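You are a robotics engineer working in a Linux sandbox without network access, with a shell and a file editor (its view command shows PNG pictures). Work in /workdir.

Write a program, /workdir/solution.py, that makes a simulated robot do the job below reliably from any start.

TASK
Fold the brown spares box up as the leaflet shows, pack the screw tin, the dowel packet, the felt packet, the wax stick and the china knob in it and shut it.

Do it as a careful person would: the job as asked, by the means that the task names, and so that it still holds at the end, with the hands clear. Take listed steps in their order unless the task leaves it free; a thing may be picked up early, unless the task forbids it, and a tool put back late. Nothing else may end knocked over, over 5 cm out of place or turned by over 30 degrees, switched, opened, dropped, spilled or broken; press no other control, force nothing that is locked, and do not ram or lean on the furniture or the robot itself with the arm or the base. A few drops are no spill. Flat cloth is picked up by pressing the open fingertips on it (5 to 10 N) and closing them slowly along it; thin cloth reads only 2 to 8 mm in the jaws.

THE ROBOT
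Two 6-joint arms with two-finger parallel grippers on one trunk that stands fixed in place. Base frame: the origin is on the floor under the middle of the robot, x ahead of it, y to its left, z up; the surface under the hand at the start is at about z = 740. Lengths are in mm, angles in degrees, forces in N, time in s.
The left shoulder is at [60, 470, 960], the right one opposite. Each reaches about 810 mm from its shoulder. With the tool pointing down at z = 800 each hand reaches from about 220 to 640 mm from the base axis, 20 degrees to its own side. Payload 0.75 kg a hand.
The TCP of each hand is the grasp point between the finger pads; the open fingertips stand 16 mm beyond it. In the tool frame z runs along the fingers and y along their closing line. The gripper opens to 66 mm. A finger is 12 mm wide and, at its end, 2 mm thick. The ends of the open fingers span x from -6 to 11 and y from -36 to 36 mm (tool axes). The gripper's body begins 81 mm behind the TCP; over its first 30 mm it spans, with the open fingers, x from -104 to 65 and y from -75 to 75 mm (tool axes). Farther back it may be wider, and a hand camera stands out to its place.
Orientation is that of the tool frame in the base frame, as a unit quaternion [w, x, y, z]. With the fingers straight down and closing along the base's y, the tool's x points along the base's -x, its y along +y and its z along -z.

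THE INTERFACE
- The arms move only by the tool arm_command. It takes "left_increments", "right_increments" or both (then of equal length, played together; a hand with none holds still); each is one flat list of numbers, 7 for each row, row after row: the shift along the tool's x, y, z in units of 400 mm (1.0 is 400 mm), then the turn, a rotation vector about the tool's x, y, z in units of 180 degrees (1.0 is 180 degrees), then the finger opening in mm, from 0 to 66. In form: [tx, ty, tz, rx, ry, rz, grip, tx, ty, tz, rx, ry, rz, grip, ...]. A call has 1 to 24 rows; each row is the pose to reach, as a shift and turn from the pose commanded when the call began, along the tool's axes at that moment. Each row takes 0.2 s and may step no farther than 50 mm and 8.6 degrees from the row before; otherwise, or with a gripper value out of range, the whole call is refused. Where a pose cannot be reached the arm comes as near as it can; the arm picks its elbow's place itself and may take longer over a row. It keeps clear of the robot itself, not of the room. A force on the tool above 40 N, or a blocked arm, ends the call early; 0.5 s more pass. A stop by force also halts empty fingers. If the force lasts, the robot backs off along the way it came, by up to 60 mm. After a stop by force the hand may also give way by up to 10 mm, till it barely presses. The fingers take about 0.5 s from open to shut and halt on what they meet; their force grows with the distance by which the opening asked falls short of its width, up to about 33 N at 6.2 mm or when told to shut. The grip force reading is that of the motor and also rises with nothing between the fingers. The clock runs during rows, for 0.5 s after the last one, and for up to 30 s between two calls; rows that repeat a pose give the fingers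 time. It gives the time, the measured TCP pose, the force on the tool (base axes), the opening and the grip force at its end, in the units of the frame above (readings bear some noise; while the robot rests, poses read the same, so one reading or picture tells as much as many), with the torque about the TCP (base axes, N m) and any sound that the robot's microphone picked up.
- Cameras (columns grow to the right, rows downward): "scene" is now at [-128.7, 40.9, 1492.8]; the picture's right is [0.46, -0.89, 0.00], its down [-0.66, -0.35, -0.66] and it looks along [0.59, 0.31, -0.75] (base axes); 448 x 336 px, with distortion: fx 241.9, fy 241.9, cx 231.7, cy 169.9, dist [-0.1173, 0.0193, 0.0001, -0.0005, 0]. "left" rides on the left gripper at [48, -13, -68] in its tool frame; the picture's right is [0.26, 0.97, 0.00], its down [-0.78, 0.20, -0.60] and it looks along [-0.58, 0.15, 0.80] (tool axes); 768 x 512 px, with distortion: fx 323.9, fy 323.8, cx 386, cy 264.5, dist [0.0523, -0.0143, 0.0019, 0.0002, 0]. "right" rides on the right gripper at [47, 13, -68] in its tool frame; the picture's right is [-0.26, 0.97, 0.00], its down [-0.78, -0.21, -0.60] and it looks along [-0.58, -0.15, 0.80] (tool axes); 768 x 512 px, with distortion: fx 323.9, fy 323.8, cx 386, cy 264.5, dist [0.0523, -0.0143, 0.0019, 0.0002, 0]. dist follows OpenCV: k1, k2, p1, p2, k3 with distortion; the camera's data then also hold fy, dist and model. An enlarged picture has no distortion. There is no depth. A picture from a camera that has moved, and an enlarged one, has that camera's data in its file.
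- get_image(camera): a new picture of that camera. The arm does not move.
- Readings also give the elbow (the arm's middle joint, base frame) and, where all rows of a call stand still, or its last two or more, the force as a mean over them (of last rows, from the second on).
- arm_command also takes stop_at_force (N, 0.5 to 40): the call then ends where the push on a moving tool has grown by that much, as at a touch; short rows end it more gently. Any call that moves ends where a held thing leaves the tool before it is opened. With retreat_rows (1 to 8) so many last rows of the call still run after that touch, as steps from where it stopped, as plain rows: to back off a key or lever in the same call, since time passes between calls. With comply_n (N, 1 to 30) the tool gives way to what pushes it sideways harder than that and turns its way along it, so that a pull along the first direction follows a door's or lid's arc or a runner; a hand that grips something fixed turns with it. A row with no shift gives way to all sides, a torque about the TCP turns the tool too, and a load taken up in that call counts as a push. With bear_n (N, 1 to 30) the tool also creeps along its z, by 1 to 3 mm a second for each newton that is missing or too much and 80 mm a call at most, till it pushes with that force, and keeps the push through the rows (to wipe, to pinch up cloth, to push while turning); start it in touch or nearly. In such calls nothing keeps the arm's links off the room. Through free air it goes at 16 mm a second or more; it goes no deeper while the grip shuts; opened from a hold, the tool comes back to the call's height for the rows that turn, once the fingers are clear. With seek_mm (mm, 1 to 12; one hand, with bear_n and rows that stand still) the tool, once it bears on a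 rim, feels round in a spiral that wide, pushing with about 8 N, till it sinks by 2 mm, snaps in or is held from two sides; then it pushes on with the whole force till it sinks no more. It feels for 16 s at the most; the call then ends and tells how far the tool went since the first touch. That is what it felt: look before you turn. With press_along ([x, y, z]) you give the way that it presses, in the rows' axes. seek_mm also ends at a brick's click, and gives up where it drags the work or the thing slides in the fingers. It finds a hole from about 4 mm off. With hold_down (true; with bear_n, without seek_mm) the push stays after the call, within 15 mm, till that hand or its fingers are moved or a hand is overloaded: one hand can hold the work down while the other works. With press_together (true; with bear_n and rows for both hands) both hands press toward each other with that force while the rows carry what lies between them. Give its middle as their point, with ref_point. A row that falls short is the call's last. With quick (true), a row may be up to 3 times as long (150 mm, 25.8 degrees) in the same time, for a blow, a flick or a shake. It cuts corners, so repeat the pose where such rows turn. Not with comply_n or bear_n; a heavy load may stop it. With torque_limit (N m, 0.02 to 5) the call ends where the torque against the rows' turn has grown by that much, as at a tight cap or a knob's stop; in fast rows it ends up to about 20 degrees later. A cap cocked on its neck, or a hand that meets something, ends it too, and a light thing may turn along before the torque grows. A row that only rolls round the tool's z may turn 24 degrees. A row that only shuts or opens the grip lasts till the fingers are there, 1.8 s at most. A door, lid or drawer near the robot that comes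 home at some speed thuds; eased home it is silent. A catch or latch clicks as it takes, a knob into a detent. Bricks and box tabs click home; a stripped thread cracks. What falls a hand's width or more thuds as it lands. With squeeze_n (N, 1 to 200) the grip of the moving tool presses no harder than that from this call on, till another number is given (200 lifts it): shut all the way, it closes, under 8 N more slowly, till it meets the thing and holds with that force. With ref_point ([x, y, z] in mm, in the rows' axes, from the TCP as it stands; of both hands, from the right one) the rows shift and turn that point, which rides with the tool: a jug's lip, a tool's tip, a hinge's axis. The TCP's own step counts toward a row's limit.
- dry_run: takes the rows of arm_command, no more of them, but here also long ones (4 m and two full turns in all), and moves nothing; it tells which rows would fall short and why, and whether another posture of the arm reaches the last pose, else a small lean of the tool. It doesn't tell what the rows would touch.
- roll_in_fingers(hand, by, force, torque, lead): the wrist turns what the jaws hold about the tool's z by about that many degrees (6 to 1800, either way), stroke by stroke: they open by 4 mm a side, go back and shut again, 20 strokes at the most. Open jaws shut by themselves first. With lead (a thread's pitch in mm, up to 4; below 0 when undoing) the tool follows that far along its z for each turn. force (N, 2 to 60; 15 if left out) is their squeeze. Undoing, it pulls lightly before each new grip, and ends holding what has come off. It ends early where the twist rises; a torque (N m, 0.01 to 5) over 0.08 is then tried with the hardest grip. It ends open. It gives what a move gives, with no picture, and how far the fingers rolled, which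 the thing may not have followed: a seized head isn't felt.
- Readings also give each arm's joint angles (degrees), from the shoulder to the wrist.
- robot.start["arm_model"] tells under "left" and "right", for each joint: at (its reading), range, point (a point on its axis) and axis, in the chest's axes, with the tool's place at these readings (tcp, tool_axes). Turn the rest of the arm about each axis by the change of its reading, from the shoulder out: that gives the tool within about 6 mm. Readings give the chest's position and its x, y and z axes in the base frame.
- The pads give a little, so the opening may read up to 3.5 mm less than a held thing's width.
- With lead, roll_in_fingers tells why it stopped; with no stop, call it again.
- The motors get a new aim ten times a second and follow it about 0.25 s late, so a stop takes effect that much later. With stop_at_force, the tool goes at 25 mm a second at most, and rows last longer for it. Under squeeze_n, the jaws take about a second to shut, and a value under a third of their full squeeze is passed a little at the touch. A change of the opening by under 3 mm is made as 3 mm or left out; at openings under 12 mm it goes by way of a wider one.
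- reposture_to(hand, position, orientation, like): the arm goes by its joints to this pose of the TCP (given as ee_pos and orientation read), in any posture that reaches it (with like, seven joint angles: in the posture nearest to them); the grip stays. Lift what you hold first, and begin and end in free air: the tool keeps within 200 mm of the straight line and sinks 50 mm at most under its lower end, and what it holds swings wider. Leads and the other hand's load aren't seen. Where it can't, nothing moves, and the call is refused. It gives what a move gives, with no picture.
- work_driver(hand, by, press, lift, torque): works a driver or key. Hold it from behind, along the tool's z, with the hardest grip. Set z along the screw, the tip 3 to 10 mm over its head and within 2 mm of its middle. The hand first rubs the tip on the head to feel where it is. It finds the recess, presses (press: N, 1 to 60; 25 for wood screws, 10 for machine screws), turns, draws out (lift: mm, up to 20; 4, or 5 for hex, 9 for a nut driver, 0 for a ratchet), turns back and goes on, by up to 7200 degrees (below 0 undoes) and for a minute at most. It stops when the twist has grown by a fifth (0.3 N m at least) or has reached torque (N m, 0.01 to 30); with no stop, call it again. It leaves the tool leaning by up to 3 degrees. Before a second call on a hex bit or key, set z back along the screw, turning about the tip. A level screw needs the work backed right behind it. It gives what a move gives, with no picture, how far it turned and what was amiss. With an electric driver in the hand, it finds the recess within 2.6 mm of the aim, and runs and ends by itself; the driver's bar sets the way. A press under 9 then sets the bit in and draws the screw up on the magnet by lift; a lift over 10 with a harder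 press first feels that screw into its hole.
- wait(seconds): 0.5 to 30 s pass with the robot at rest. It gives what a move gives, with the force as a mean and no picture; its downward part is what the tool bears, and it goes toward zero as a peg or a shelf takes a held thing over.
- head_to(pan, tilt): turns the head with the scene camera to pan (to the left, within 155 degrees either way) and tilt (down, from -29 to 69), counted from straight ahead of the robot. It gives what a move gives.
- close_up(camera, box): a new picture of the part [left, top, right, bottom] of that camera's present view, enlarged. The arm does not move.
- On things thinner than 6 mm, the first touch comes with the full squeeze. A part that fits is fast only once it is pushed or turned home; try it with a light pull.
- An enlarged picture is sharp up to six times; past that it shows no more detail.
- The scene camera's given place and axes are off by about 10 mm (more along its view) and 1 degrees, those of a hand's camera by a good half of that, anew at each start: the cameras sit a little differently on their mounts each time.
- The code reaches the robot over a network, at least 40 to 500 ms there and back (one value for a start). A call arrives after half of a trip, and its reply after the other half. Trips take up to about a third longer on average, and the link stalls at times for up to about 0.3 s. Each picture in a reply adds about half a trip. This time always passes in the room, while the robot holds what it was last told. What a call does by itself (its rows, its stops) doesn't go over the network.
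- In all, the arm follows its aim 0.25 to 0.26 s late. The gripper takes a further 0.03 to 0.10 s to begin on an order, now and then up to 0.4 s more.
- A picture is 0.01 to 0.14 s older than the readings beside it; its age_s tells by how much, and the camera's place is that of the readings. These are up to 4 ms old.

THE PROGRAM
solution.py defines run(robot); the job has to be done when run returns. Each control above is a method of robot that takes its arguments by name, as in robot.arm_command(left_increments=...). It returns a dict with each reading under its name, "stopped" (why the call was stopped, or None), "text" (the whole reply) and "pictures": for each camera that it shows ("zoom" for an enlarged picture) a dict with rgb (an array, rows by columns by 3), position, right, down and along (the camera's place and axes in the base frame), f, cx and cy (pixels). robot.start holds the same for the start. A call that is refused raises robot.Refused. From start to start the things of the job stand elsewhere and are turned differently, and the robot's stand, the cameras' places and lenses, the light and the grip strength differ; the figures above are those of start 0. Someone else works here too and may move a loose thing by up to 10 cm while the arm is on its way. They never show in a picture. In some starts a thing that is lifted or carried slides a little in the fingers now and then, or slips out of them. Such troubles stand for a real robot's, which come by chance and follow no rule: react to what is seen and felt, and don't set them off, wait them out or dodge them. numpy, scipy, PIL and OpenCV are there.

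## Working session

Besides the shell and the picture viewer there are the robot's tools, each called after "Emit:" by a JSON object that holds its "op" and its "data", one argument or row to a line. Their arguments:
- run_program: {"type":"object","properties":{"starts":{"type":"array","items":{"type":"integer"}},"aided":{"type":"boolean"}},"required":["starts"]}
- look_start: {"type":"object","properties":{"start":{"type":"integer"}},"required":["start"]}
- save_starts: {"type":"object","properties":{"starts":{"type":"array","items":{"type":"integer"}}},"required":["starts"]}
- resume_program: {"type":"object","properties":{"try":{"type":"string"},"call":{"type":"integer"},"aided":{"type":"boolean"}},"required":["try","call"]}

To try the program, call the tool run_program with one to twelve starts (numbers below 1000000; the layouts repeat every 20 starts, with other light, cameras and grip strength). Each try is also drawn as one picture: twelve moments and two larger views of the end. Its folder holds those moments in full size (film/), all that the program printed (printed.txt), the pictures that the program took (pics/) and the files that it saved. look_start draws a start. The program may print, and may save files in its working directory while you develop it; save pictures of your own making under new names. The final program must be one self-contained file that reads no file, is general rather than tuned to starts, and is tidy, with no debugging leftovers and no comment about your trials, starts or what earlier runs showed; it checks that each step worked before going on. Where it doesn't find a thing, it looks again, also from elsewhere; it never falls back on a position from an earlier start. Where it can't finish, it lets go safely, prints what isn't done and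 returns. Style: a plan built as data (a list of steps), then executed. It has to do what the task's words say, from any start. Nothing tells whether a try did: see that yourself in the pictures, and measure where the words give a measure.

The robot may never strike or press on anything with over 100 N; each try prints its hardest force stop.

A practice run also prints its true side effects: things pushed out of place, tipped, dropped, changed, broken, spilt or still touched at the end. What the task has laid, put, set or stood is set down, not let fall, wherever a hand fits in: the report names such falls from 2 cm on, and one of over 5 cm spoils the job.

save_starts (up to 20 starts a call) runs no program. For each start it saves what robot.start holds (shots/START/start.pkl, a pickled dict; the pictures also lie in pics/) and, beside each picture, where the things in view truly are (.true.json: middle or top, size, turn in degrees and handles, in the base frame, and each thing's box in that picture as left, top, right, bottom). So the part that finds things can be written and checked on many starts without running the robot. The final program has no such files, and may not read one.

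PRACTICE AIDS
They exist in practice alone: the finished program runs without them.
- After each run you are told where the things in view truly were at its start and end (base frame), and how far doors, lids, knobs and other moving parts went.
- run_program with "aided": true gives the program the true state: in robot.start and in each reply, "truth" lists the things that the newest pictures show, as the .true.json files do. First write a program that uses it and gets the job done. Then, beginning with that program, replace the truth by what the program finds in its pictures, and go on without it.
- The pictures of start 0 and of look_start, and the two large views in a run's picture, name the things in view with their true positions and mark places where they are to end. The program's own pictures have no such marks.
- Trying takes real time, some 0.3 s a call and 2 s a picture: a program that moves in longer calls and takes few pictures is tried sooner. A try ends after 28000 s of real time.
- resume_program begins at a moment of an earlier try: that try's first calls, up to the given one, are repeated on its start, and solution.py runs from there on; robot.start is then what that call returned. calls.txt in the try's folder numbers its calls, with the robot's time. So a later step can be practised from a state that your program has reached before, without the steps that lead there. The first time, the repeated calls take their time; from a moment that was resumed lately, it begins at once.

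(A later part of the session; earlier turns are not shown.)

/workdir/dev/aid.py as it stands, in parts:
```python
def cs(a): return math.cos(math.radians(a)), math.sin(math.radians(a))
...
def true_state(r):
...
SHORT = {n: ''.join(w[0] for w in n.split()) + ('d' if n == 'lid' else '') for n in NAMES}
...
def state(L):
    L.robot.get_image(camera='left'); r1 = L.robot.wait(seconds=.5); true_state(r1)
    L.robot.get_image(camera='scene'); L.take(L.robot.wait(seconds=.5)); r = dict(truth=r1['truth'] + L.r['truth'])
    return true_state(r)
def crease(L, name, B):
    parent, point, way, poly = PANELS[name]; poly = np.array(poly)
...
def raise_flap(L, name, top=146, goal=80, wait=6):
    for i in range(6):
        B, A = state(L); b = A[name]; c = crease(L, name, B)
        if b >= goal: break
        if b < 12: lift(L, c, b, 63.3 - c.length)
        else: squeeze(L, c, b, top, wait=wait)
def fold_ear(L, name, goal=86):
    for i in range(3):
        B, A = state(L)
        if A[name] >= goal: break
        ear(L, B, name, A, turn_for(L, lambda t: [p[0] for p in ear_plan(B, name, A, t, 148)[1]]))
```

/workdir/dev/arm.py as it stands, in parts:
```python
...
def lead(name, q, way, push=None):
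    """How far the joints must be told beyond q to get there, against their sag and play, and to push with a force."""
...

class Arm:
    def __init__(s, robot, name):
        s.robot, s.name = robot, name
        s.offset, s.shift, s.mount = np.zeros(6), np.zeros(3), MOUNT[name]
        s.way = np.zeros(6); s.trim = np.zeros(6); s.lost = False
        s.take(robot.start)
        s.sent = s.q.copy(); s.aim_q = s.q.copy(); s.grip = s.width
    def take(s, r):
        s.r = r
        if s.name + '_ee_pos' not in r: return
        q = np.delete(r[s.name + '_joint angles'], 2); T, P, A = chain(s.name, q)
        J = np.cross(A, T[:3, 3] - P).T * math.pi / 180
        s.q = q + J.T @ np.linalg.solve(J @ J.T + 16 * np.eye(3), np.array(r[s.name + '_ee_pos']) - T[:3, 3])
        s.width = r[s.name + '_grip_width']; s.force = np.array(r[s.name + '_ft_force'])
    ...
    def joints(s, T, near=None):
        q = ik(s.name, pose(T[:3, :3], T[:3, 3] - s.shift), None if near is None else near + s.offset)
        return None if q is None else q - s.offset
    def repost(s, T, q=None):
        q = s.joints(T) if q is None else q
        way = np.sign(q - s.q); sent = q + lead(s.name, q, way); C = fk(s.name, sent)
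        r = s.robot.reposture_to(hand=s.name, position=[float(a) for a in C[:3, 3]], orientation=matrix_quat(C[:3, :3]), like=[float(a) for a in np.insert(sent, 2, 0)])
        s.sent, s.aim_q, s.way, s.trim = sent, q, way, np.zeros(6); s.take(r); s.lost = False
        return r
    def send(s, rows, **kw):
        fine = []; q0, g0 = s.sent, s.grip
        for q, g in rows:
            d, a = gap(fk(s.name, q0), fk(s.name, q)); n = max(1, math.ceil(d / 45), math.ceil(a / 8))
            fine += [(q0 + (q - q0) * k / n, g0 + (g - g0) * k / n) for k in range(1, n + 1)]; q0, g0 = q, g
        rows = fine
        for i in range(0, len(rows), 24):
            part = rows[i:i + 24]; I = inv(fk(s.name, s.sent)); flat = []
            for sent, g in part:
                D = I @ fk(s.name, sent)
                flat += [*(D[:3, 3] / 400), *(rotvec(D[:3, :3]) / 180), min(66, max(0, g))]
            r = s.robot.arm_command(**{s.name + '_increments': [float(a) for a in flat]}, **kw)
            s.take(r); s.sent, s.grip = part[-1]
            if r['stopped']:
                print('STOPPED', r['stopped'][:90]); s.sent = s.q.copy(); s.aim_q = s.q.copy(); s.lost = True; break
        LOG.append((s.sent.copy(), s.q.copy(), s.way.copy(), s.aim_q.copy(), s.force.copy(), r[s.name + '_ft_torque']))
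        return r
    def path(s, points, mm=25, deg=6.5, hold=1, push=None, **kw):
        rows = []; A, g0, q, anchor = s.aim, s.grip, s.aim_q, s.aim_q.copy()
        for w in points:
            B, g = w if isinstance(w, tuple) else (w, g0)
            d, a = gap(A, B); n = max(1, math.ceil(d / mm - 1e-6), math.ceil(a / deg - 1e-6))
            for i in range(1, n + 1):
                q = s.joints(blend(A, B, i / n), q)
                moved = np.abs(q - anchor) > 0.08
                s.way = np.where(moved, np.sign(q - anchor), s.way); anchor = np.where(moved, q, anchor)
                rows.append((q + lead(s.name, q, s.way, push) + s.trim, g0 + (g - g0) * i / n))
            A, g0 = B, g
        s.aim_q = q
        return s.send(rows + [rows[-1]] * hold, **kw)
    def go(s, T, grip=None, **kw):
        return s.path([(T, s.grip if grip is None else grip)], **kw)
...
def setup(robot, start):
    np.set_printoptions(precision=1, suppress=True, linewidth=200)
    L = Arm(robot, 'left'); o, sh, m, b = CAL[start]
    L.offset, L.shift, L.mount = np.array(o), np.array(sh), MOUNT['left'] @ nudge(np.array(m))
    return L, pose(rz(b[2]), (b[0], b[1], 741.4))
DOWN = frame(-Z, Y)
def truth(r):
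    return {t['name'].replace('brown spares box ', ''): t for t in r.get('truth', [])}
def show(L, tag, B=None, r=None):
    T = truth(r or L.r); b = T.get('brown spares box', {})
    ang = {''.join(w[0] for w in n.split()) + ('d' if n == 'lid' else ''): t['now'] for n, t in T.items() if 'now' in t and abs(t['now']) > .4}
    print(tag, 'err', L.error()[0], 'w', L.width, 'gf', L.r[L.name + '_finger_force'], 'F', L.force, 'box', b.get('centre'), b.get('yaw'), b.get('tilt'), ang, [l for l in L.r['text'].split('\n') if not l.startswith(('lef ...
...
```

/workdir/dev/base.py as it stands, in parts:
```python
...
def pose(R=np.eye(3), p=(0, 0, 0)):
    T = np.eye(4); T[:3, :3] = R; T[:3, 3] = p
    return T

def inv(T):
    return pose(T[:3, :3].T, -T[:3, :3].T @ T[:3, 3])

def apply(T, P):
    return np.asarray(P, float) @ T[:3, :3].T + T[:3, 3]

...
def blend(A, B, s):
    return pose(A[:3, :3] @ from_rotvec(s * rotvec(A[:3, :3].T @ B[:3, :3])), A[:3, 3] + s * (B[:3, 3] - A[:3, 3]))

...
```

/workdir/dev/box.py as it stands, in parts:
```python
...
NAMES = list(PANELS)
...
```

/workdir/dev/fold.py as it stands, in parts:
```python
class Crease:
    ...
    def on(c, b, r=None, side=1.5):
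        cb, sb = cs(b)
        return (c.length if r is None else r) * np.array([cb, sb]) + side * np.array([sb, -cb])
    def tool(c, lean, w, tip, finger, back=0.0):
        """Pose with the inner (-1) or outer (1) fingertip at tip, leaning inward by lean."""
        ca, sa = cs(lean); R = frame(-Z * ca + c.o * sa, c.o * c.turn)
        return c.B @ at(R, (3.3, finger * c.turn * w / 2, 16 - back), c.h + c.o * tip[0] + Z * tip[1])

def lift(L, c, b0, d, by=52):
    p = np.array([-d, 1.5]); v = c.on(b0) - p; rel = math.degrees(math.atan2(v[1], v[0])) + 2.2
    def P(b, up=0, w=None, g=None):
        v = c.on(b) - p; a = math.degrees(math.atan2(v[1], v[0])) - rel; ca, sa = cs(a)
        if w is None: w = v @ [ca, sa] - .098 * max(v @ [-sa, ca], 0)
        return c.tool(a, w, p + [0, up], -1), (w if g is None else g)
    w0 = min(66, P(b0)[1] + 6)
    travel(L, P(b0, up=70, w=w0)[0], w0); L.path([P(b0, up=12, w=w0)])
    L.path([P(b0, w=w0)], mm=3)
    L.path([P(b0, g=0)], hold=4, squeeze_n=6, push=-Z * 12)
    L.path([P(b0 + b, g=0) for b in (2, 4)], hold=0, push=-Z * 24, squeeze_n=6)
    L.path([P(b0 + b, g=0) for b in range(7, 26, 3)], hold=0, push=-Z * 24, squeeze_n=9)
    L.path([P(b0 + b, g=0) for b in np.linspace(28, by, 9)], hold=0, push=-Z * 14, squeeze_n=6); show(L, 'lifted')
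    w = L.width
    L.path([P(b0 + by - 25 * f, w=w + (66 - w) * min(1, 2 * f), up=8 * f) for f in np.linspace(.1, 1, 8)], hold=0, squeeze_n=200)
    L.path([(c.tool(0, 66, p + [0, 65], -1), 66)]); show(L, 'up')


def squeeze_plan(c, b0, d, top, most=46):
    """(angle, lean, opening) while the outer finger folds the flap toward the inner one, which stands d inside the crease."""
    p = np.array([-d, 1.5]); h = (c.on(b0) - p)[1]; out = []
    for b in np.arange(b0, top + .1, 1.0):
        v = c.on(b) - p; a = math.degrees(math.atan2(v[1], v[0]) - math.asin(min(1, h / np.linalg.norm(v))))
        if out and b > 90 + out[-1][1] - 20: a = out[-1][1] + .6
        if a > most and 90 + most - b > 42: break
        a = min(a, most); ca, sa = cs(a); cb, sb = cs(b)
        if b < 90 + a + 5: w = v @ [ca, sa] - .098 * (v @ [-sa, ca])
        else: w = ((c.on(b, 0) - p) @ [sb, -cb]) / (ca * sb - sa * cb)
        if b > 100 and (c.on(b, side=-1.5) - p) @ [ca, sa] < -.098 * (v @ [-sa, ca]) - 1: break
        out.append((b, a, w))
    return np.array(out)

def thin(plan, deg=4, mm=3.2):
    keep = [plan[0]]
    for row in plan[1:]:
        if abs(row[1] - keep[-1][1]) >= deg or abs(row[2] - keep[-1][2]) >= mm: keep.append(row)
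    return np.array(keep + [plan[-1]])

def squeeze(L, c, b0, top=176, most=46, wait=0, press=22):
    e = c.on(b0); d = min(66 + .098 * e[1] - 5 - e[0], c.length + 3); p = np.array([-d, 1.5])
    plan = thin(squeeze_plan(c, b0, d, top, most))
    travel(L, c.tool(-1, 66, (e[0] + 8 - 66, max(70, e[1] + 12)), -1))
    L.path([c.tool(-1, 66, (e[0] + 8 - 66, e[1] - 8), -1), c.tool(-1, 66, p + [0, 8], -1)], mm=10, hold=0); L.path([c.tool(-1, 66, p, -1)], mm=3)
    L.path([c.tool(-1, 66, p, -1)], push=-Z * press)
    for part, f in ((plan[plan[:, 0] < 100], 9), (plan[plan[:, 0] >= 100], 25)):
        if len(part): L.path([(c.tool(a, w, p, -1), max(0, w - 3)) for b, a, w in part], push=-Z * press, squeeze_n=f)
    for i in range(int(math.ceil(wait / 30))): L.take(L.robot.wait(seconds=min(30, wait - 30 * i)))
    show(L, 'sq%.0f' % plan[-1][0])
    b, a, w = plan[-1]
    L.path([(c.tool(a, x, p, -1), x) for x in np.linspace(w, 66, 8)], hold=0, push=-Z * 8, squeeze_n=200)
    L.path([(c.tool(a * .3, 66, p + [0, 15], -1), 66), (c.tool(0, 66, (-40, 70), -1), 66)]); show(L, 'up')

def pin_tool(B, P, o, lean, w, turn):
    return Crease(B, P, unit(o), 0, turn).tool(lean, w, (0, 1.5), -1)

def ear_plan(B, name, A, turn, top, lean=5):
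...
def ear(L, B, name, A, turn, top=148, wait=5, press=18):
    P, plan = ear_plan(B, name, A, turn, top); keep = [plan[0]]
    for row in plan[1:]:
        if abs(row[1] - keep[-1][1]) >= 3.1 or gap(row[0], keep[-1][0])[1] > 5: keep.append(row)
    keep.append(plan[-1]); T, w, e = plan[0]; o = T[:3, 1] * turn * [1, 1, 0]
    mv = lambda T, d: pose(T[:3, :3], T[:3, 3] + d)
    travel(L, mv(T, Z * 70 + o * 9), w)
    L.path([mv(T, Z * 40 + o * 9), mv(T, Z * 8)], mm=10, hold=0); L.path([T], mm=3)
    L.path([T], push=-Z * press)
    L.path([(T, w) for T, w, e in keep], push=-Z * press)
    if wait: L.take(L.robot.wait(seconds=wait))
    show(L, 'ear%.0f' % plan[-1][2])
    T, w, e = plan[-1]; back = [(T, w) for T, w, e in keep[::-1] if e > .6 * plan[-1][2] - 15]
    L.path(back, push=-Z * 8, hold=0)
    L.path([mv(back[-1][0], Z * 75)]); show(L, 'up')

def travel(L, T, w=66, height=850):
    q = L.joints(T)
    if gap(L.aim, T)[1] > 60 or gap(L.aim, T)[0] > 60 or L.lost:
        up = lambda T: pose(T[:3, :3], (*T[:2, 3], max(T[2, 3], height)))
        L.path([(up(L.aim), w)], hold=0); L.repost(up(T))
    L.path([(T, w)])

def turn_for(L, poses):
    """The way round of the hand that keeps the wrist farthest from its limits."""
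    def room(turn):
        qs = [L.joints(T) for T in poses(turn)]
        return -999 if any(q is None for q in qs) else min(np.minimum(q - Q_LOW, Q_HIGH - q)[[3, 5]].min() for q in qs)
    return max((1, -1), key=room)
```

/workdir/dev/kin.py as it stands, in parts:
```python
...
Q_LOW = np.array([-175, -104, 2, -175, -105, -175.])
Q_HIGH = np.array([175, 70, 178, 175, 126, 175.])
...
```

Emit:
{"op": "run_program", "data": {
  "starts": [1],
  "aided": true
}}

```text
start 1: the program crashed; ended at 101 s after 69 calls; force stops 0; side effects: none; picture: runs/030_start1/film.png
truly, at the start (base frame, mm): brown spares box middle [451.0, 396.0, 741.0], turned 6.0 degrees; screw tin middle [453.0, 96.0, 753.0], turned -96.0 degrees; brown spares box inside top [451.0, 397.0, 743.0], turned 6.0 degrees; dowel packet middle [359.0, 80.0, 753.0], turned -90.0 degrees; felt packet middle [442.0, 12.0, 752.0], turned -104.0 degrees; wax stick middle [347.0, -35.0, 752.0], turned -101.0 degrees; china knob middle [437.0, -66.0, 756.0], turned -96.0 degrees; flat grey tray middle [399.0, 18.0, 745.0], turned -96.0 degrees; brown spares box inner wall middle [469.0, 226.0, 741.0], turned to -0.0 degrees (shut 90.0, open 0.0); brown spares box left front ear middle [339.0, 276.0, 741.0], turned to -0.0 degrees (shut 90.0, open 0.0); brown spares box wall top middle [466.0, 256.0, 741.0], turned to -0.0 degrees (shut 90.0, open 0.0); brown spares box left side middle [328.0, 383.0, 741.0], turned to 0.0 degrees (shut 90.0, open 0.0); brown spares box front wall middle [463.0, 287.0, 741.0], turned to -0.0 degrees (shut 90.0, open 0.0); brown spares box left back ear middle [317.0, 490.0, 741.0], turned to 0.0 degrees (shut 90.0, open 0.0)
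truly, at the end (base frame, mm): brown spares box middle [536.0, 414.0, 742.0], turned -23.0 degrees; screw tin middle [453.0, 96.0, 753.0], turned -96.0 degrees; brown spares box inside top [536.0, 415.0, 743.0], turned -23.0 degrees; dowel packet middle [359.0, 80.0, 753.0], turned -90.0 degrees; felt packet middle [442.0, 12.0, 752.0], turned -104.0 degrees; wax stick middle [347.0, -35.0, 752.0], turned -101.0 degrees; china knob middle [437.0, -66.0, 756.0], turned -96.0 degrees; brown spares box wall top middle [480.0, 285.0, 742.0], turned to 0.2 degrees (shut 90.0, open 0.0); brown spares box inner wall middle [468.0, 257.0, 742.0], turned to 0.0 degrees (shut 90.0, open 0.0); brown spares box front wall middle [493.0, 313.0, 742.0], turned to -0.0 degrees (shut 90.0, open 0.0); brown spares box right front ear middle [607.0, 266.0, 742.0], turned to 0.8 degrees (shut 90.0, open 0.0); brown spares box left front ear middle [381.0, 363.0, 752.0], turned to 1.2 degrees (shut 90.0, open 0.0); brown spares box right side middle [650.0, 365.0, 742.0], turned to 1.0 degrees (shut 90.0, open 0.0); brown spares box left side middle [423.0, 462.0, 752.0], turned to 21.4 degrees (shut 90.0, open 0.0); flat grey tray middle [399.0, 18.0, 745.0], turned -96.0 degrees; brown spares box back wall middle [579.0, 514.0, 742.0], turned to 0.0 degrees (shut 90.0, open 0.0)
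truly, parts that move: brown spares box inner wall turns from 90 (shut) to 0 (open) degrees: -0 at the start, -0 to -0 on the way, 0 at the end; brown spares box left front ear turns from 90 (shut) to 0 (open) degrees: -0 at the start, -0 to 2.8 on the way, 1.2 at the end; brown spares box wall top turns from 90 (shut) to 0 (open) degrees: -0 at the start, -0 to 0.2 on the way, 0.2 at the end; brown spares box left side turns from 90 (shut) to 0 (open) degrees: 0 at the start, -0.1 to 45.5 on the way, 21.4 at the end; brown spares box front wall turns from 90 (shut) to 0 (open) degrees: -0 at the start, -0.2 to 2 on the way, -0 at the end; brown spares box left back ear turns from 90 (shut) to 0 (open) degrees: 0 at the start, 0 to 0.5 on the way, 0.5 at the end; brown spares box back wall turns from 90 (shut) to 0 (open) degrees: -0 at the start, -2.1 to 15 on the way, 0 at the end; brown spares box right side turns from 90 (shut) to 0 (open) degrees: 0 at the start, 0 to 8.8 on the way, 1 at the end
left side -1 -1 e [-0.3 -0.6  0.3] F0 [ 0. -1.  1.] z 2.6 [-5.  4. 30.] z 2.7 [ 1.  1. 28.] [-0.7 -0.4  1.1] [ 17.  18. 134.   2.  28. -64.]
left side -1 22 e [1.4 1.  0.7] F0 [-2. -0.  2.] z 1.5 [-3.  3. 11.] z 1.4 [ 2. -1. 18.] [2.7 0.7 0.2] [ 11.  28. 115.  11.  59. -76.]
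left side -1 45 e [0.7 0.  0.8] F0 [-2.  0.  1.] z 1.4 [-4.  2. 11.] z 0.6 [ 3. -1. 21.] [ 1.6  0.5 -0.2] [  8.  43.  95.  13.  87. -79.]
right side 1 -1 e [1.6 0.3 6.5] F0 [-1.  0.  9.] z 5.3 [-3. -0. 10.] z 2.2 [ 6. -1. 15.] [2.7 1.  1.1] [  6.  48.  73.   3.  60. -76.]
right side 1 22 e [ 2.2 -1.7  2.9] F0 [1. 0. 5.] z 4.7 [-1.  0. 10.] z 1.3 [ 9. -2. 15.] [ 0.  -2.   0.2] [  9.  36. 100. -11.  25. -62.]
right side 1 45 e [ 0.3 -1.4  0.7] F0 [-3.  0.  2.] z 1.4 [-5.  0.  8.] z 0.3 [ 9.  1. 15.] [-0.1 -1.4 -0.6] [  12.   33.  118. -133.   20.   62.]
inner wall -1 -1 e [ 0.1 -0.8 -0.7] F0 [ 1. -0.  2.] z 2.3 [-4.  3. 14.] z 2.3 [ 4. -0. 19.] [ 0.  -0.7  0.8] [26. 40. 89.  2. 52.  6.]
inner wall -1 22 e [0.2 0.3 0.4] F0 [-3.  2.  2.] z 1.4 [-6.  1.  6.] z 1.3 [ 7. -4. 18.] [2.7 0.5 0.1] [ 15.  41.  88.  29.  57. -21.]
inner wall -1 45 e [1.4 0.5 0.9] F0 [-3.  0.  0.] z 1.5 [-5.  1.  6.] z 0.1 [ 8. -5. 18.] [ 2.4  1.  -0.8] [  6.  48.  82.  49.  72. -39.]
Traceback (most recent call last):
  File "solution.py", line 535, in run
    travel(L,c.tool(a,60,(-10,20),-1),60)
    ~~~~~~^^^^^^^^^^^^^^^^^^^^^^^^^^^^^^^
  File "solution.py", line 520, in travel
    L.path([(up(L.aim), w)], hold=0); L.repost(up(T))
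                                      ~~~~~~~~^^^^^^^
  File "solution.py", line 300, in repost
    way = np.sign(q - s.q); sent = q + lead(s.name, q, way); C = fk(s.name, sent)
                  ~~^~~~~
TypeError: unsupported operand type(s) for -: 'NoneType' and 'float'
```

View /workdir/runs/030_start1/film.png

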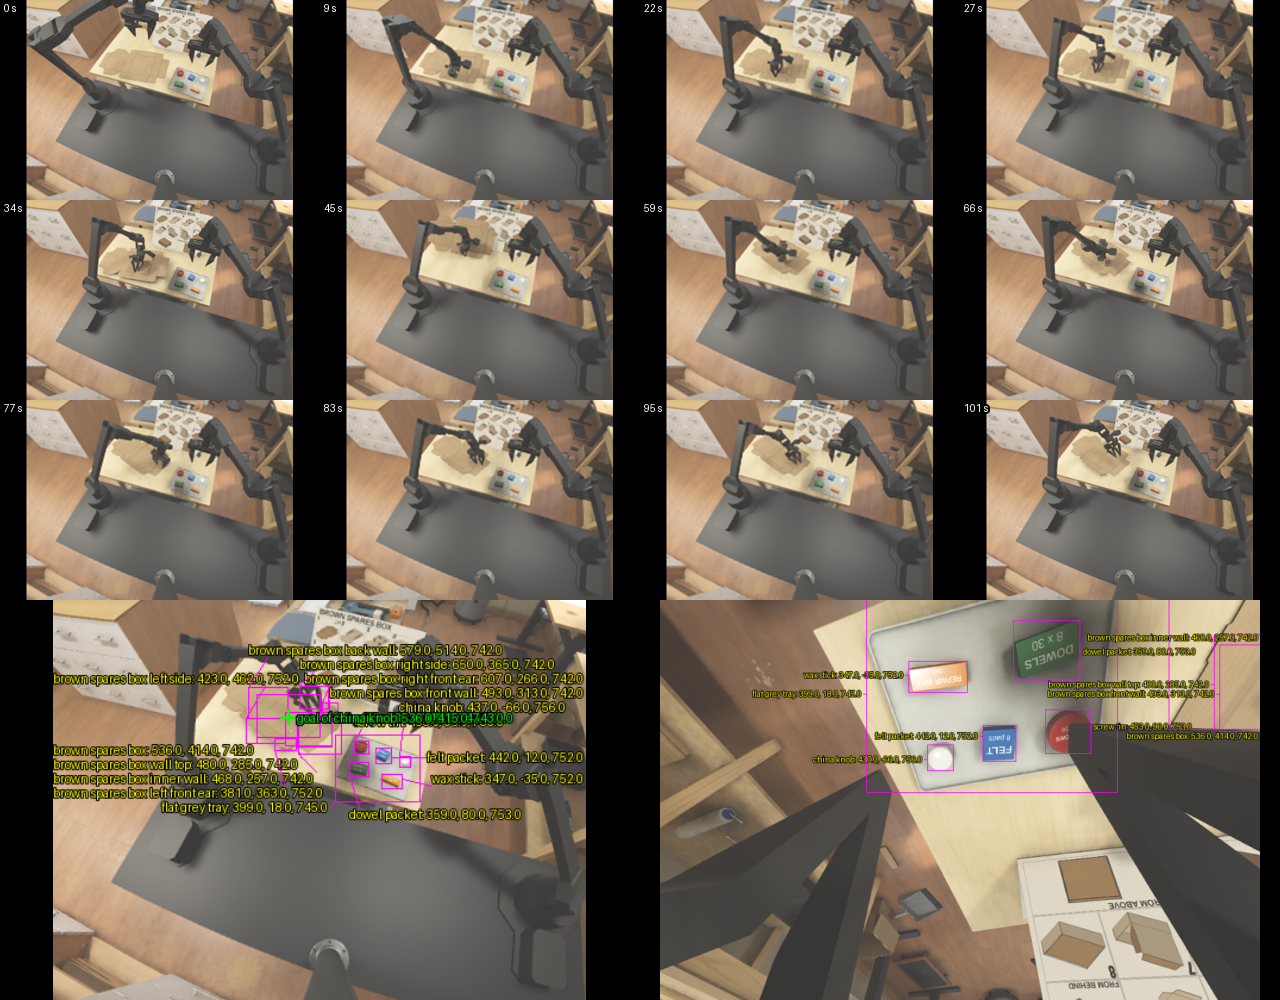

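```bash
cd /workdir; ls runs/030_start1/film/; sed -n 14,40p runs/030_start1/calls.txt | cut -c1-110; python3 - <<'E'
import cv2,glob,numpy as np
f=sorted(glob.glob('runs/030_start1/film/*'))
ims=[cv2.imread(x) for x in f[3:6]]; print(ims[0].shape)
h,w=ims[0].shape[:2]
cv2.imwrite('v/m.png',np.hstack([cv2.resize(i[0:int(h*.55),int(w*.15):int(w*.65)],(480,400),interpolation=cv2.INTER_CUBIC) for i in ims]))
E
```

```text
00_0s.png
01_9s.png
02_22s.png
03_27s.png
04_34s.png
05_45s.png
06_59s.png
07_66s.png
08_77s.png
09_83s.png
10_95s.png
11_101s.png
14 18.9 s arm_command
15 22.0 s arm_command
16 23.1 s arm_command
17 24.1 s arm_command
18 25.8 s arm_command
19 27.5 s arm_command
20 30.5 s arm_command
21 31.6 s arm_command
22 32.6 s arm_command
23 32.8 s get_image
24 34.0 s wait
25 34.2 s get_image
26 35.4 s wait
27 36.7 s arm_command
28 38.1 s reposture_to
29 39.5 s arm_command
30 41.2 s arm_command
31 44.2 s arm_command
32 45.3 s arm_command
33 46.6 s arm_command
34 48.2 s arm_command
35 49.9 s arm_command
36 53.0 s arm_command
37 54.0 s arm_command
38 55.3 s arm_command
39 57.2 s arm_command
40 58.8 s arm_command
(400, 640, 3)
```

View /workdir/v/m.png

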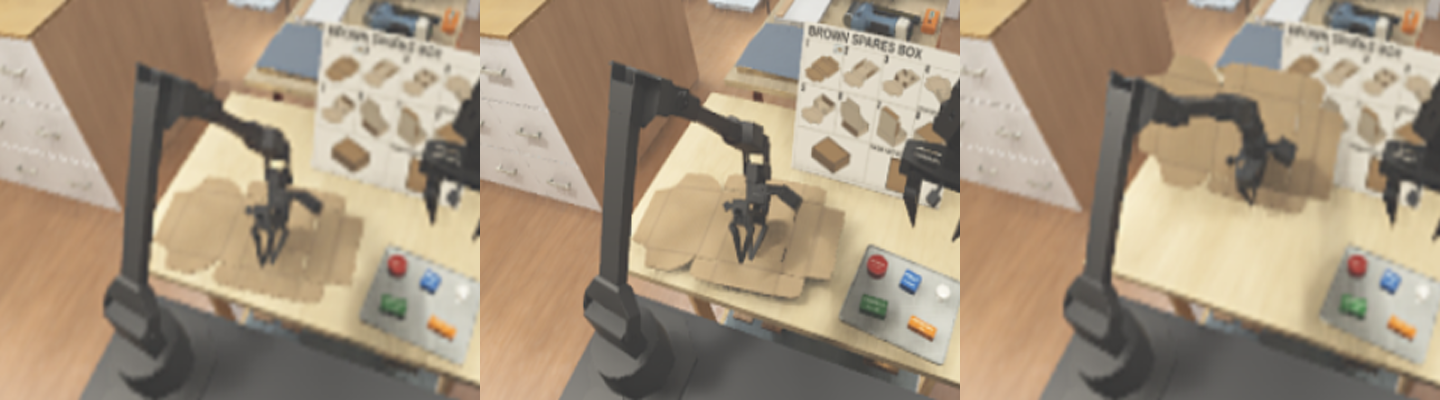

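```bash
cd /workdir; cat > dev/e1.py <<'E'
def run(robot):
    L,B=setup(robot,1)
    L.repost(pose(DOWN,(430,400,900))); B,A=state(L); c=crease(L,'left side',B)
    def z(): return apply(inv(true_state(L.r)[0])@L.now,(3.3,-c.turn*30.8,16))[[0,2]]+[96.4,0]
    for d in (6,3,1.5,0,-1.5,-3):
        c.B=true_state(L.r)[0]; travel(L,c.tool(8,60,(-d,20),-1),60); L.path([c.tool(8,60,(-d,6),-1)],mm=5); L.path([c.tool(8,60,(-d,-2),-1)],mm=1)
        print('d',d,z(),L.force.round()); L.path([c.tool(8,60,(-d,20),-1)],mm=5)
    show(L,'')
    for f in (8,14,20,26):
        c.B=true_state(L.r)[0]; travel(L,c.tool(45,60,(-70,20),-1),60); L.path([c.tool(45,60,(-70,2.5),-1)],mm=3); z0=z()
        L.path([c.tool(45,60,(-70,2.5),-1)],push=-Z*f,hold=4); print('f',f,z0,z(),L.force.round()); L.path([c.tool(45,60,(-70,25),-1)],mm=5); b=truth(L.r).get('brown spares box'); print(b['centre'],b['tilt'])
E
./b.sh base.py kin.py vis.py box.py arm.py aid.py fold.py e1.py
```

```text
(no output)
```

Emit:
{"op": "run_program", "data": {
  "starts": [1],
  "aided": true
}}

```text
start 1: the program ran to its end; ended at 79 s after 49 calls; force stops 0; side effects: none; picture: runs/031_start1/film.png
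truly, at the start (base frame, mm): brown spares box middle [451.0, 396.0, 741.0], turned 6.0 degrees; screw tin middle [453.0, 96.0, 753.0], turned -96.0 degrees; brown spares box inside top [451.0, 397.0, 743.0], turned 6.0 degrees; dowel packet middle [359.0, 80.0, 753.0], turned -90.0 degrees; felt packet middle [442.0, 12.0, 752.0], turned -104.0 degrees; wax stick middle [347.0, -35.0, 752.0], turned -101.0 degrees; china knob middle [437.0, -66.0, 756.0], turned -96.0 degrees; flat grey tray middle [399.0, 18.0, 745.0], turned -96.0 degrees; brown spares box inner wall middle [469.0, 226.0, 741.0], turned to -0.0 degrees (shut 90.0, open 0.0); brown spares box left front ear middle [339.0, 276.0, 741.0], turned to -0.0 degrees (shut 90.0, open 0.0); brown spares box wall top middle [466.0, 256.0, 741.0], turned to -0.0 degrees (shut 90.0, open 0.0); brown spares box left side middle [328.0, 383.0, 741.0], turned to 0.0 degrees (shut 90.0, open 0.0); brown spares box front wall middle [463.0, 287.0, 741.0], turned to -0.0 degrees (shut 90.0, open 0.0); brown spares box left back ear middle [317.0, 490.0, 741.0], turned to 0.0 degrees (shut 90.0, open 0.0)
truly, at the end (base frame, mm): brown spares box middle [453.0, 395.0, 742.0], turned 6.0 degrees; screw tin middle [453.0, 96.0, 753.0], turned -96.0 degrees; brown spares box inside top [453.0, 397.0, 743.0], turned 6.0 degrees; dowel packet middle [359.0, 80.0, 753.0], turned -90.0 degrees; felt packet middle [442.0, 12.0, 752.0], turned -104.0 degrees; wax stick middle [347.0, -35.0, 752.0], turned -101.0 degrees; china knob middle [437.0, -66.0, 756.0], turned -96.0 degrees; brown spares box left side middle [329.0, 382.0, 742.0], turned to 0.0 degrees (shut 90.0, open 0.0); brown spares box front wall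 middle [464.0, 287.0, 742.0], turned to 0.0 degrees (shut 90.0, open 0.0); brown spares box back wall middle [441.0, 504.0, 741.0], turned to -0.0 degrees (shut 90.0, open 0.0); brown spares box left front ear middle [341.0, 275.0, 742.0], turned to 0.0 degrees (shut 90.0, open 0.0); brown spares box left back ear middle [318.0, 489.0, 742.0], turned to 0.0 degrees (shut 90.0, open 0.0); brown spares box wall top middle [468.0, 256.0, 742.0], turned to -0.0 degrees (shut 90.0, open 0.0); brown spares box right side middle [576.0, 408.0, 742.0], turned to 0.0 degrees (shut 90.0, open 0.0); brown spares box inner wall middle [471.0, 226.0, 742.0], turned to -0.0 degrees (shut 90.0, open 0.0); brown spares box right front ear middle [588.0, 301.0, 742.0], turned to 0.0 degrees (shut 90.0, open 0.0)
truly, parts that move: brown spares box inner wall turns from 90 (shut) to 0 (open) degrees: -0 at the start, -0 to -0 on the way, -0 at the end; brown spares box left front ear turns from 90 (shut) to 0 (open) degrees: -0 at the start, -0 to -0 on the way, 0 at the end; brown spares box wall top turns from 90 (shut) to 0 (open) degrees: -0 at the start, -0 to -0 on the way, -0 at the end; brown spares box left side turns from 90 (shut) to 0 (open) degrees: 0 at the start, 0 to 0 on the way, 0 at the end; brown spares box front wall turns from 90 (shut) to 0 (open) degrees: -0 at the start, -0 to -0 on the way, 0 at the end; brown spares box left back ear turns from 90 (shut) to 0 (open) degrees: 0 at the start, 0 to 0 on the way, 0 at the end; brown spares box back wall turns from 90 (shut) to 0 (open) degrees: -0 at the start, -0 to -0 on the way, -0 at the end; brown spares box right side turns from 90 (shut) to 0 (open) degrees: 0 at the start, 0 to 0 on the way, 0 at the end
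d 6 [7.  1.7] [-2.  3. 16.]
d 3 [3.6 1.9] [-2.  5. 17.]
d 1.5 [2.5 1.7] [-2.  3. 19.]
d 0 [-0.2  1.4] [-2.  4. 18.]
d -1.5 [-0.6  1.5] [-3.  3. 15.]
d -3 [-2.3  1.5] [-2.  2. 17.]
 e [ 0 -1  0] w60 g0 F [ 1  1 -3] B 452 395 6   
f 8 [70.6  2.8] [71.2  1.5] [-1. -2.  8.]
[452.0, 395.0, 742.0] 0
f 14 [71.   2.4] [71.7  1.3] [ 2. -1. 14.]
[452.0, 395.0, 742.0] 0
f 20 [70.9  2.5] [72.2  0.8] [ 3. -1. 20.]
[452.0, 395.0, 742.0] 0
f 26 [71.5  2.3] [73.2  0.3] [ 3. -1. 24.]
[453.0, 395.0, 742.0] 0
```

```bash
cd /workdir; python3 - <<'E'
s=open('dev/arm.py').read()
s=s.replace("class Arm:","class Stopped(Exception):\n    pass\n\nclass Arm:")
s=s.replace("print('STOPPED', r['stopped'][:90]); s.sent = s.q.copy(); s.aim_q = s.q.copy(); s.lost = True; break","s.sent = s.q.copy(); s.aim_q = s.q.copy(); s.lost = True; raise Stopped(r['stopped'][:90])")
old=s[s.index("            for i in range(1, n + 1):\n                q = s.joints(blend"):s.index("            A, g0 = B, g")]
new='''            todo = [(i / n, 1 / n) for i in range(n, 0, -1)]
            while todo:
                f, step = todo.pop(); ahead = s.joints(blend(A, B, f), q)
                if ahead is None or (ahead < Q_LOW).any() or (ahead > Q_HIGH).any(): raise Stopped('out of reach %s' % ahead)
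                if abs(ahead[3] - q[3]) > 6 and step > .02 / n:
                    todo += [(f, step / 2), (f - step / 2, step / 2)]; continue
                q = ahead; moved = np.abs(q - anchor) > 0.08
                s.way = np.where(moved, np.sign(q - anchor), s.way); anchor = np.where(moved, q, anchor)
                rows.append((q + lead(s.name, q, s.way, push) + s.trim, g0 + (g - g0) * f))
'''
s=s.replace(old,new)
s=s.replace("    def go(s, T","    def wait(s, seconds): s.take(s.robot.wait(seconds=seconds))\n    def go(s, T")
open('dev/arm.py','w').write(s)
s=open('dev/fold.py').read()
a=s.index('def lift'); b=s.index('def squeeze_plan')
s=s[:a]+'''def lift(L, c, by=44):
    n = c.length
    travel(L, c.tool(-4, 66, (n + 7, 70), 1))
    L.path([c.tool(-4, 66, (n + 7, 5), 1)], hold=0); L.path([c.tool(-4, 66, (n + 7, -1.4), 1)], mm=3, push=-Z * 3)
    L.path([c.tool(-4, 66, (n - 4, -1.4), 1)], mm=3, push=-Z * 3)
    edge = (apply(inv(c.B) @ L.now, (3.3, 33 * c.turn, 16)) - c.h) @ c.o; p = np.array([edge - 66, 1.4])
    L.path([c.tool(-2.4, 66, p, -1)], push=-Z * 10)
    L.path([(c.tool(-2.4, 65, p, -1), 0)], hold=4, squeeze_n=6, push=-Z * 12)
    w = L.width + 1; d = w - n; show(L, 'pinched %.1f' % (edge - n))
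    if w < n + 2: raise Stopped('no bite')
    def P(a, up=0, g=0):
        ca, sa = cs(a + 2.4); x = d * ca + math.sqrt(n * n - (d * sa) ** 2)
        return c.tool(a, max(x, g), p + [0, up], -1), g
    L.path([P(a) for a in (-1, 1)], hold=0, push=-Z * 18, squeeze_n=6)
    L.path([P(a) for a in range(4, 23, 3)], hold=0, push=-Z * 18, squeeze_n=8)
    L.path([P(a) for a in np.linspace(25, by, 7)], hold=10, push=-Z * 14, squeeze_n=6); show(L, 'lifted')
    L.path([P(by - 25 * f, 8 * f, 66) for f in np.linspace(.1, 1, 6)], hold=0, squeeze_n=200)
    L.path([c.tool(0, 66, p + [0, 65], -1)])

'''+s[b:]
a=s.index('def squeeze(L'); b=s.index('def pin_tool')
s=s[:a]+'''def squeeze(L, c, b0, top=146, most=44, wait=6):
    e = c.on(b0); d = min(66 + .098 * e[1] - 5 - e[0], c.length + 3); p = np.array([-d, 1.5])
    plan = thin(squeeze_plan(c, b0, d, top if d > 28 else min(top, 122), most))
    travel(L, c.tool(-1, 66, (e[0] + 8 - 66, max(70, e[1] + 12)), -1))
    L.path([c.tool(-1, 66, (e[0] + 8 - 66, max(8, e[1] - 8)), -1), c.tool(-1, 66, p + [0, 8], -1)], mm=10, hold=0)
    L.path([c.tool(0, 66, p, -1)], mm=3); L.path([c.tool(1, 66, p, -1)], push=-Z * 16)
    for part, f, press in ((plan[plan[:, 0] < 100], 9, 18), (plan[plan[:, 0] >= 100], 20, 16)):
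        if len(part): L.path([(c.tool(max(1, a), w, p, -1), max(0, w - 3)) for b, a, w in part], push=-Z * press, squeeze_n=f)
    L.wait(wait if plan[-1][0] > top - 5 else 2); show(L, 'sq%.0f' % plan[-1][0])
    b, a, w = plan[-1]
    L.path([(c.tool(a, x, p, -1), x) for x in np.linspace(w, 66, 8)], hold=0, push=-Z * 8, squeeze_n=200)
    L.path([(c.tool(a * .3, 66, p + [0, 15], -1), 66), (c.tool(0, 66, (max(-40, p[0]), 70), -1), 66)])

def recover(L):
    for i in range(3):
        try:
            T = L.aim; back = pose(T[:3, :3], T[:3, 3] - 12 * T[:3, 2] + Z * 8)
            L.path([(back, 66), (pose(T[:3, :3], back[:3, 3] - 50 * T[:3, 2] + 40 * Z), 66)], mm=8, squeeze_n=200); return
        except Stopped as e: print('again', e)

'''+s[b:]
s=s.replace("L.path([mv(back[-1][0], Z * 75)]); show(L, 'up')","L.path([mv(back[-1][0], Z * 75)])")
open('dev/fold.py','w').write(s)
s=open('dev/aid.py').read()
s=s.replace("        if b < 12: lift(L, c, b, 63.3 - c.length)\n        else: squeeze(L, c, b, top, wait=wait)\n","        attempt(L, lambda: lift(L, c) if b < 12 else squeeze(L, c, b, top, wait=wait))\n")
s=s.replace("        ear(L, B, name, A, turn_for(L, lambda t: [p[0] for p in ear_plan(B, name, A, t, 148)[1]]))","        attempt(L, lambda: ear(L, B, name, A, turn_for(L, lambda t: [p[0] for p in ear_plan(B, name, A, t, 148)[1]])))")
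s=s.replace("    return true_state(r)\n","    B, A = true_state(r); print('  =', ' '.join('%s=%.0f' % (SHORT[n], a) for n, a in A.items() if abs(a) > 1.5 and SEEN.get(n) != round(a)), end=' | '); SEEN.update({n: round(a) for n, a in A.items()})\n    return B, A\nSEEN = {}\ndef attempt(L, f):\n    try: f()\n    except Stopped as e: show(L, 'STOP %s' % e); recover(L)\n")
open('dev/aid.py','w').write(s)
E
cat > dev/e1.py <<'E'
def run(robot):
    L,B=setup(robot,1)
    L.repost(pose(DOWN,(430,400,900)))
    raise_flap(L,'left side',140); raise_flap(L,'right side',140)
    for n in NAMES[3:7]: fold_ear(L,n)
    state(L)
E
./b.sh base.py kin.py vis.py box.py arm.py aid.py fold.py e1.py
```

```text
(no output)
```

Emit:
{"op": "run_program", "data": {
  "starts": [1],
  "aided": true
}}

```text
start 1: the program crashed; ended at 355 s after 197 calls; force stops 0; side effects: none; picture: runs/032_start1/film.png
truly, at the start (base frame, mm): brown spares box middle [451.0, 396.0, 741.0], turned 6.0 degrees; screw tin middle [453.0, 96.0, 753.0], turned -96.0 degrees; brown spares box inside top [451.0, 397.0, 743.0], turned 6.0 degrees; dowel packet middle [359.0, 80.0, 753.0], turned -90.0 degrees; felt packet middle [442.0, 12.0, 752.0], turned -104.0 degrees; wax stick middle [347.0, -35.0, 752.0], turned -101.0 degrees; china knob middle [437.0, -66.0, 756.0], turned -96.0 degrees; flat grey tray middle [399.0, 18.0, 745.0], turned -96.0 degrees; brown spares box inner wall middle [469.0, 226.0, 741.0], turned to -0.0 degrees (shut 90.0, open 0.0); brown spares box left front ear middle [339.0, 276.0, 741.0], turned to -0.0 degrees (shut 90.0, open 0.0); brown spares box wall top middle [466.0, 256.0, 741.0], turned to -0.0 degrees (shut 90.0, open 0.0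); brown spares box left side middle [328.0, 383.0, 741.0], turned to 0.0 degrees (shut 90.0, open 0.0); brown spares box front wall middle [463.0, 287.0, 741.0], turned to -0.0 degrees (shut 90.0, open 0.0); brown spares box left back ear middle [317.0, 490.0, 741.0], turned to 0.0 degrees (shut 90.0, open 0.0)
truly, at the end (base frame, mm): brown spares box middle [611.0, 337.0, 742.0], turned -36.0 degrees; screw tin middle [453.0, 96.0, 753.0], turned -96.0 degrees; brown spares box inside top [612.0, 339.0, 743.0], turned -36.0 degrees; dowel packet middle [359.0, 80.0, 753.0], turned -90.0 degrees; felt packet middle [442.0, 12.0, 752.0], turned -104.0 degrees; wax stick middle [347.0, -35.0, 752.0], turned -101.0 degrees; china knob middle [437.0, -66.0, 756.0], turned -96.0 degrees; brown spares box left front ear middle [471.0, 306.0, 770.0], turned to 10.3 degrees (shut 90.0, open 0.0); brown spares box wall top middle [530.0, 223.0, 741.0], turned to 0.4 degrees (shut 90.0, open 0.0); brown spares box front wall middle [548.0, 249.0, 742.0], turned to -0.5 degrees (shut 90.0, open 0.0); brown spares box inner wall middle [512.0, 199.0, 742.0], turned to 0.0 degrees (shut 90.0, open 0.0); brown spares box left side middle [530.0, 396.0, 769.0], turned to 81.0 degrees (shut 90.0, open 0.0); brown spares box right front ear middle [632.0, 191.0, 769.0], turned to -1.2 degrees (shut 90.0, open 0.0); brown spares box right side middle [694.0, 278.0, 769.0], turned to 80.1 degrees (shut 90.0, open 0.0); brown spares box left back ear middle [592.0, 484.0, 769.0], turned to -1.2 degrees (shut 90.0, open 0.0); flat grey tray middle [399.0, 18.0, 745.0], turned -96.0 degrees
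truly, parts that move: brown spares box inner wall turns from 90 (shut) to 0 (open) degrees: -0 at the start, -0 to 1.8 on the way, 0 at the end; brown spares box left front ear turns from 90 (shut) to 0 (open) degrees: -0 at the start, -6.9 to 23.3 on the way, 10.3 at the end; brown spares box wall top turns from 90 (shut) to 0 (open) degrees: -0 at the start, -0 to 3.9 on the way, 0.4 at the end; brown spares box left side turns from 90 (shut) to 0 (open) degrees: 0 at the start, 0 to 138 on the way, 81 at the end; brown spares box front wall turns from 90 (shut) to 0 (open) degrees: -0 at the start, -7.6 to 0.1 on the way, -0.5 at the end; brown spares box left back ear turns from 90 (shut) to 0 (open) degrees: 0 at the start, -6.9 to 0 on the way, -1.2 at the end; brown spares box back wall turns from 90 (shut) to 0 (open) degrees: -0 at the start, -0 to 1.8 on the way, 0.1 at the end; brown spares box right side turns from 90 (shut) to 0 (open) degrees: 0 at the start, 0 to 136.6 on the way, 80.1 at the end

  = ls=81 |   =  | pinched 1.0 e [0 1 0] w63 g6 F [ 3  0 16] B 466 398 7  ls=81 
STOP stopped in row 5 (left hand): the held thing left the tool; the commanded pose is now the  e [0 0 0] w20 g0 F [0 0 0] B 464 398 7  rs=21 
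  = rs=21 | STOP stopped in row 24 (left hand): the held thing left the tool; the commanded pose is now the e [0 0 0] w51 g0 F [ 0 -1  4] B 452 397 6  ls=80 rs=52 
  = ls=80 rs=30 | STOP stopped in row 6 (left hand): the held thing left the tool; the commanded pose is now the  e [0 0 0] w47 g1 F [ 1 -2  4] B 448 397 6  rs=79 
  = rs=42 | sq122 e [-1  0 -1] w20 g0 F [ 6  0 12] B 446 397 6  rs=124 
  = rs=69 | sq139 e [0 0 0] w27 g1 F [ 6  0 14] B 443 397 6  rs=137 rfe=-4 rbe=-4 
  = rs=81 |   =  | ear134 e [-1 -6  0] w66 g1 F [-1 -7 18] B 510 373 -16  ls=106 rs=80 lfe=9 
  = ls=81 rs=80 lfe=7 | ear142 e [-3 -7  0] w65 g0 F [-2 -7 18] B 565 349 -31 t1 ls=108 lfe=17 fw=-4 wt=3 
  = lfe=9 | ear143 e [-6 -8  0] w64 g0 F [-4 -5 19] B 609 336 -37 t2 ls=110 lfe=23 fw=-8 wt=4 iw=2 bw=2 
  = lfe=10 | Traceback (most recent call last):
  File "<frozen runpy>", line 203, in _run_module_as_main
  File "<frozen runpy>", line 88, in _run_code
  File "solution.py", line 552, in run
    for n in NAMES[3:7]: fold_ear(L,n)
                         ~~~~~~~~^^^^^
  File "solution.py", line 427, in fold_ear
    attempt(L, lambda: ear(L, B, name, A, turn_for(L, lambda t: [p[0] for p in ear_plan(B, name, A, t, 148)[1]])))
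    ~~~~~~~^^^^^^^^^^^^^^^^^^^^^^^^^^^^^^^^^^^^^^^^^^^^^^^^^^^^^^^^^^^^^^^^^^^^^^^^^^^^^^^^^^^^^^^^^^^^^^^^^^^^^^^
  File "solution.py", line 407, in attempt
    try: f()
         ~^^
  File "solution.py", line 427, in <lambda>
    attempt(L, lambda: ear(L, B, name, A, turn_for(L, lambda t: [p[0] for p in ear_plan(B, name, A, t, 148)[1]])))
                       ~~~^^^^^^^^^^^^^^^^^^^^^^^^^^^^^^^^^^^^^^^^^^^^^^^^^^^^^^^^^^^^^^^^^^^^^^^^^^^^^^^^^^^^^^^
  File "solution.py", line 525, in ear
    travel(L, mv(T, Z * 70 + o * 9), w)
    ~~~~~~^^^^^^^^^^^^^^^^^^^^^^^^^^^^^
  File "solution.py", line 539, in travel
    L.path([(up(L.aim), w)], hold=0); L.repost(up(T))
                                      ~~~~~~~~^^^^^^^
  File "solution.py", line 303, in repost
    way = np.sign(q - s.q); sent = q + lead(s.name, q, way); C = fk(s.name, sent)
                  ~~^~~~~
TypeError: unsupported operand type(s) for -: 'NoneType' and 'float'
```

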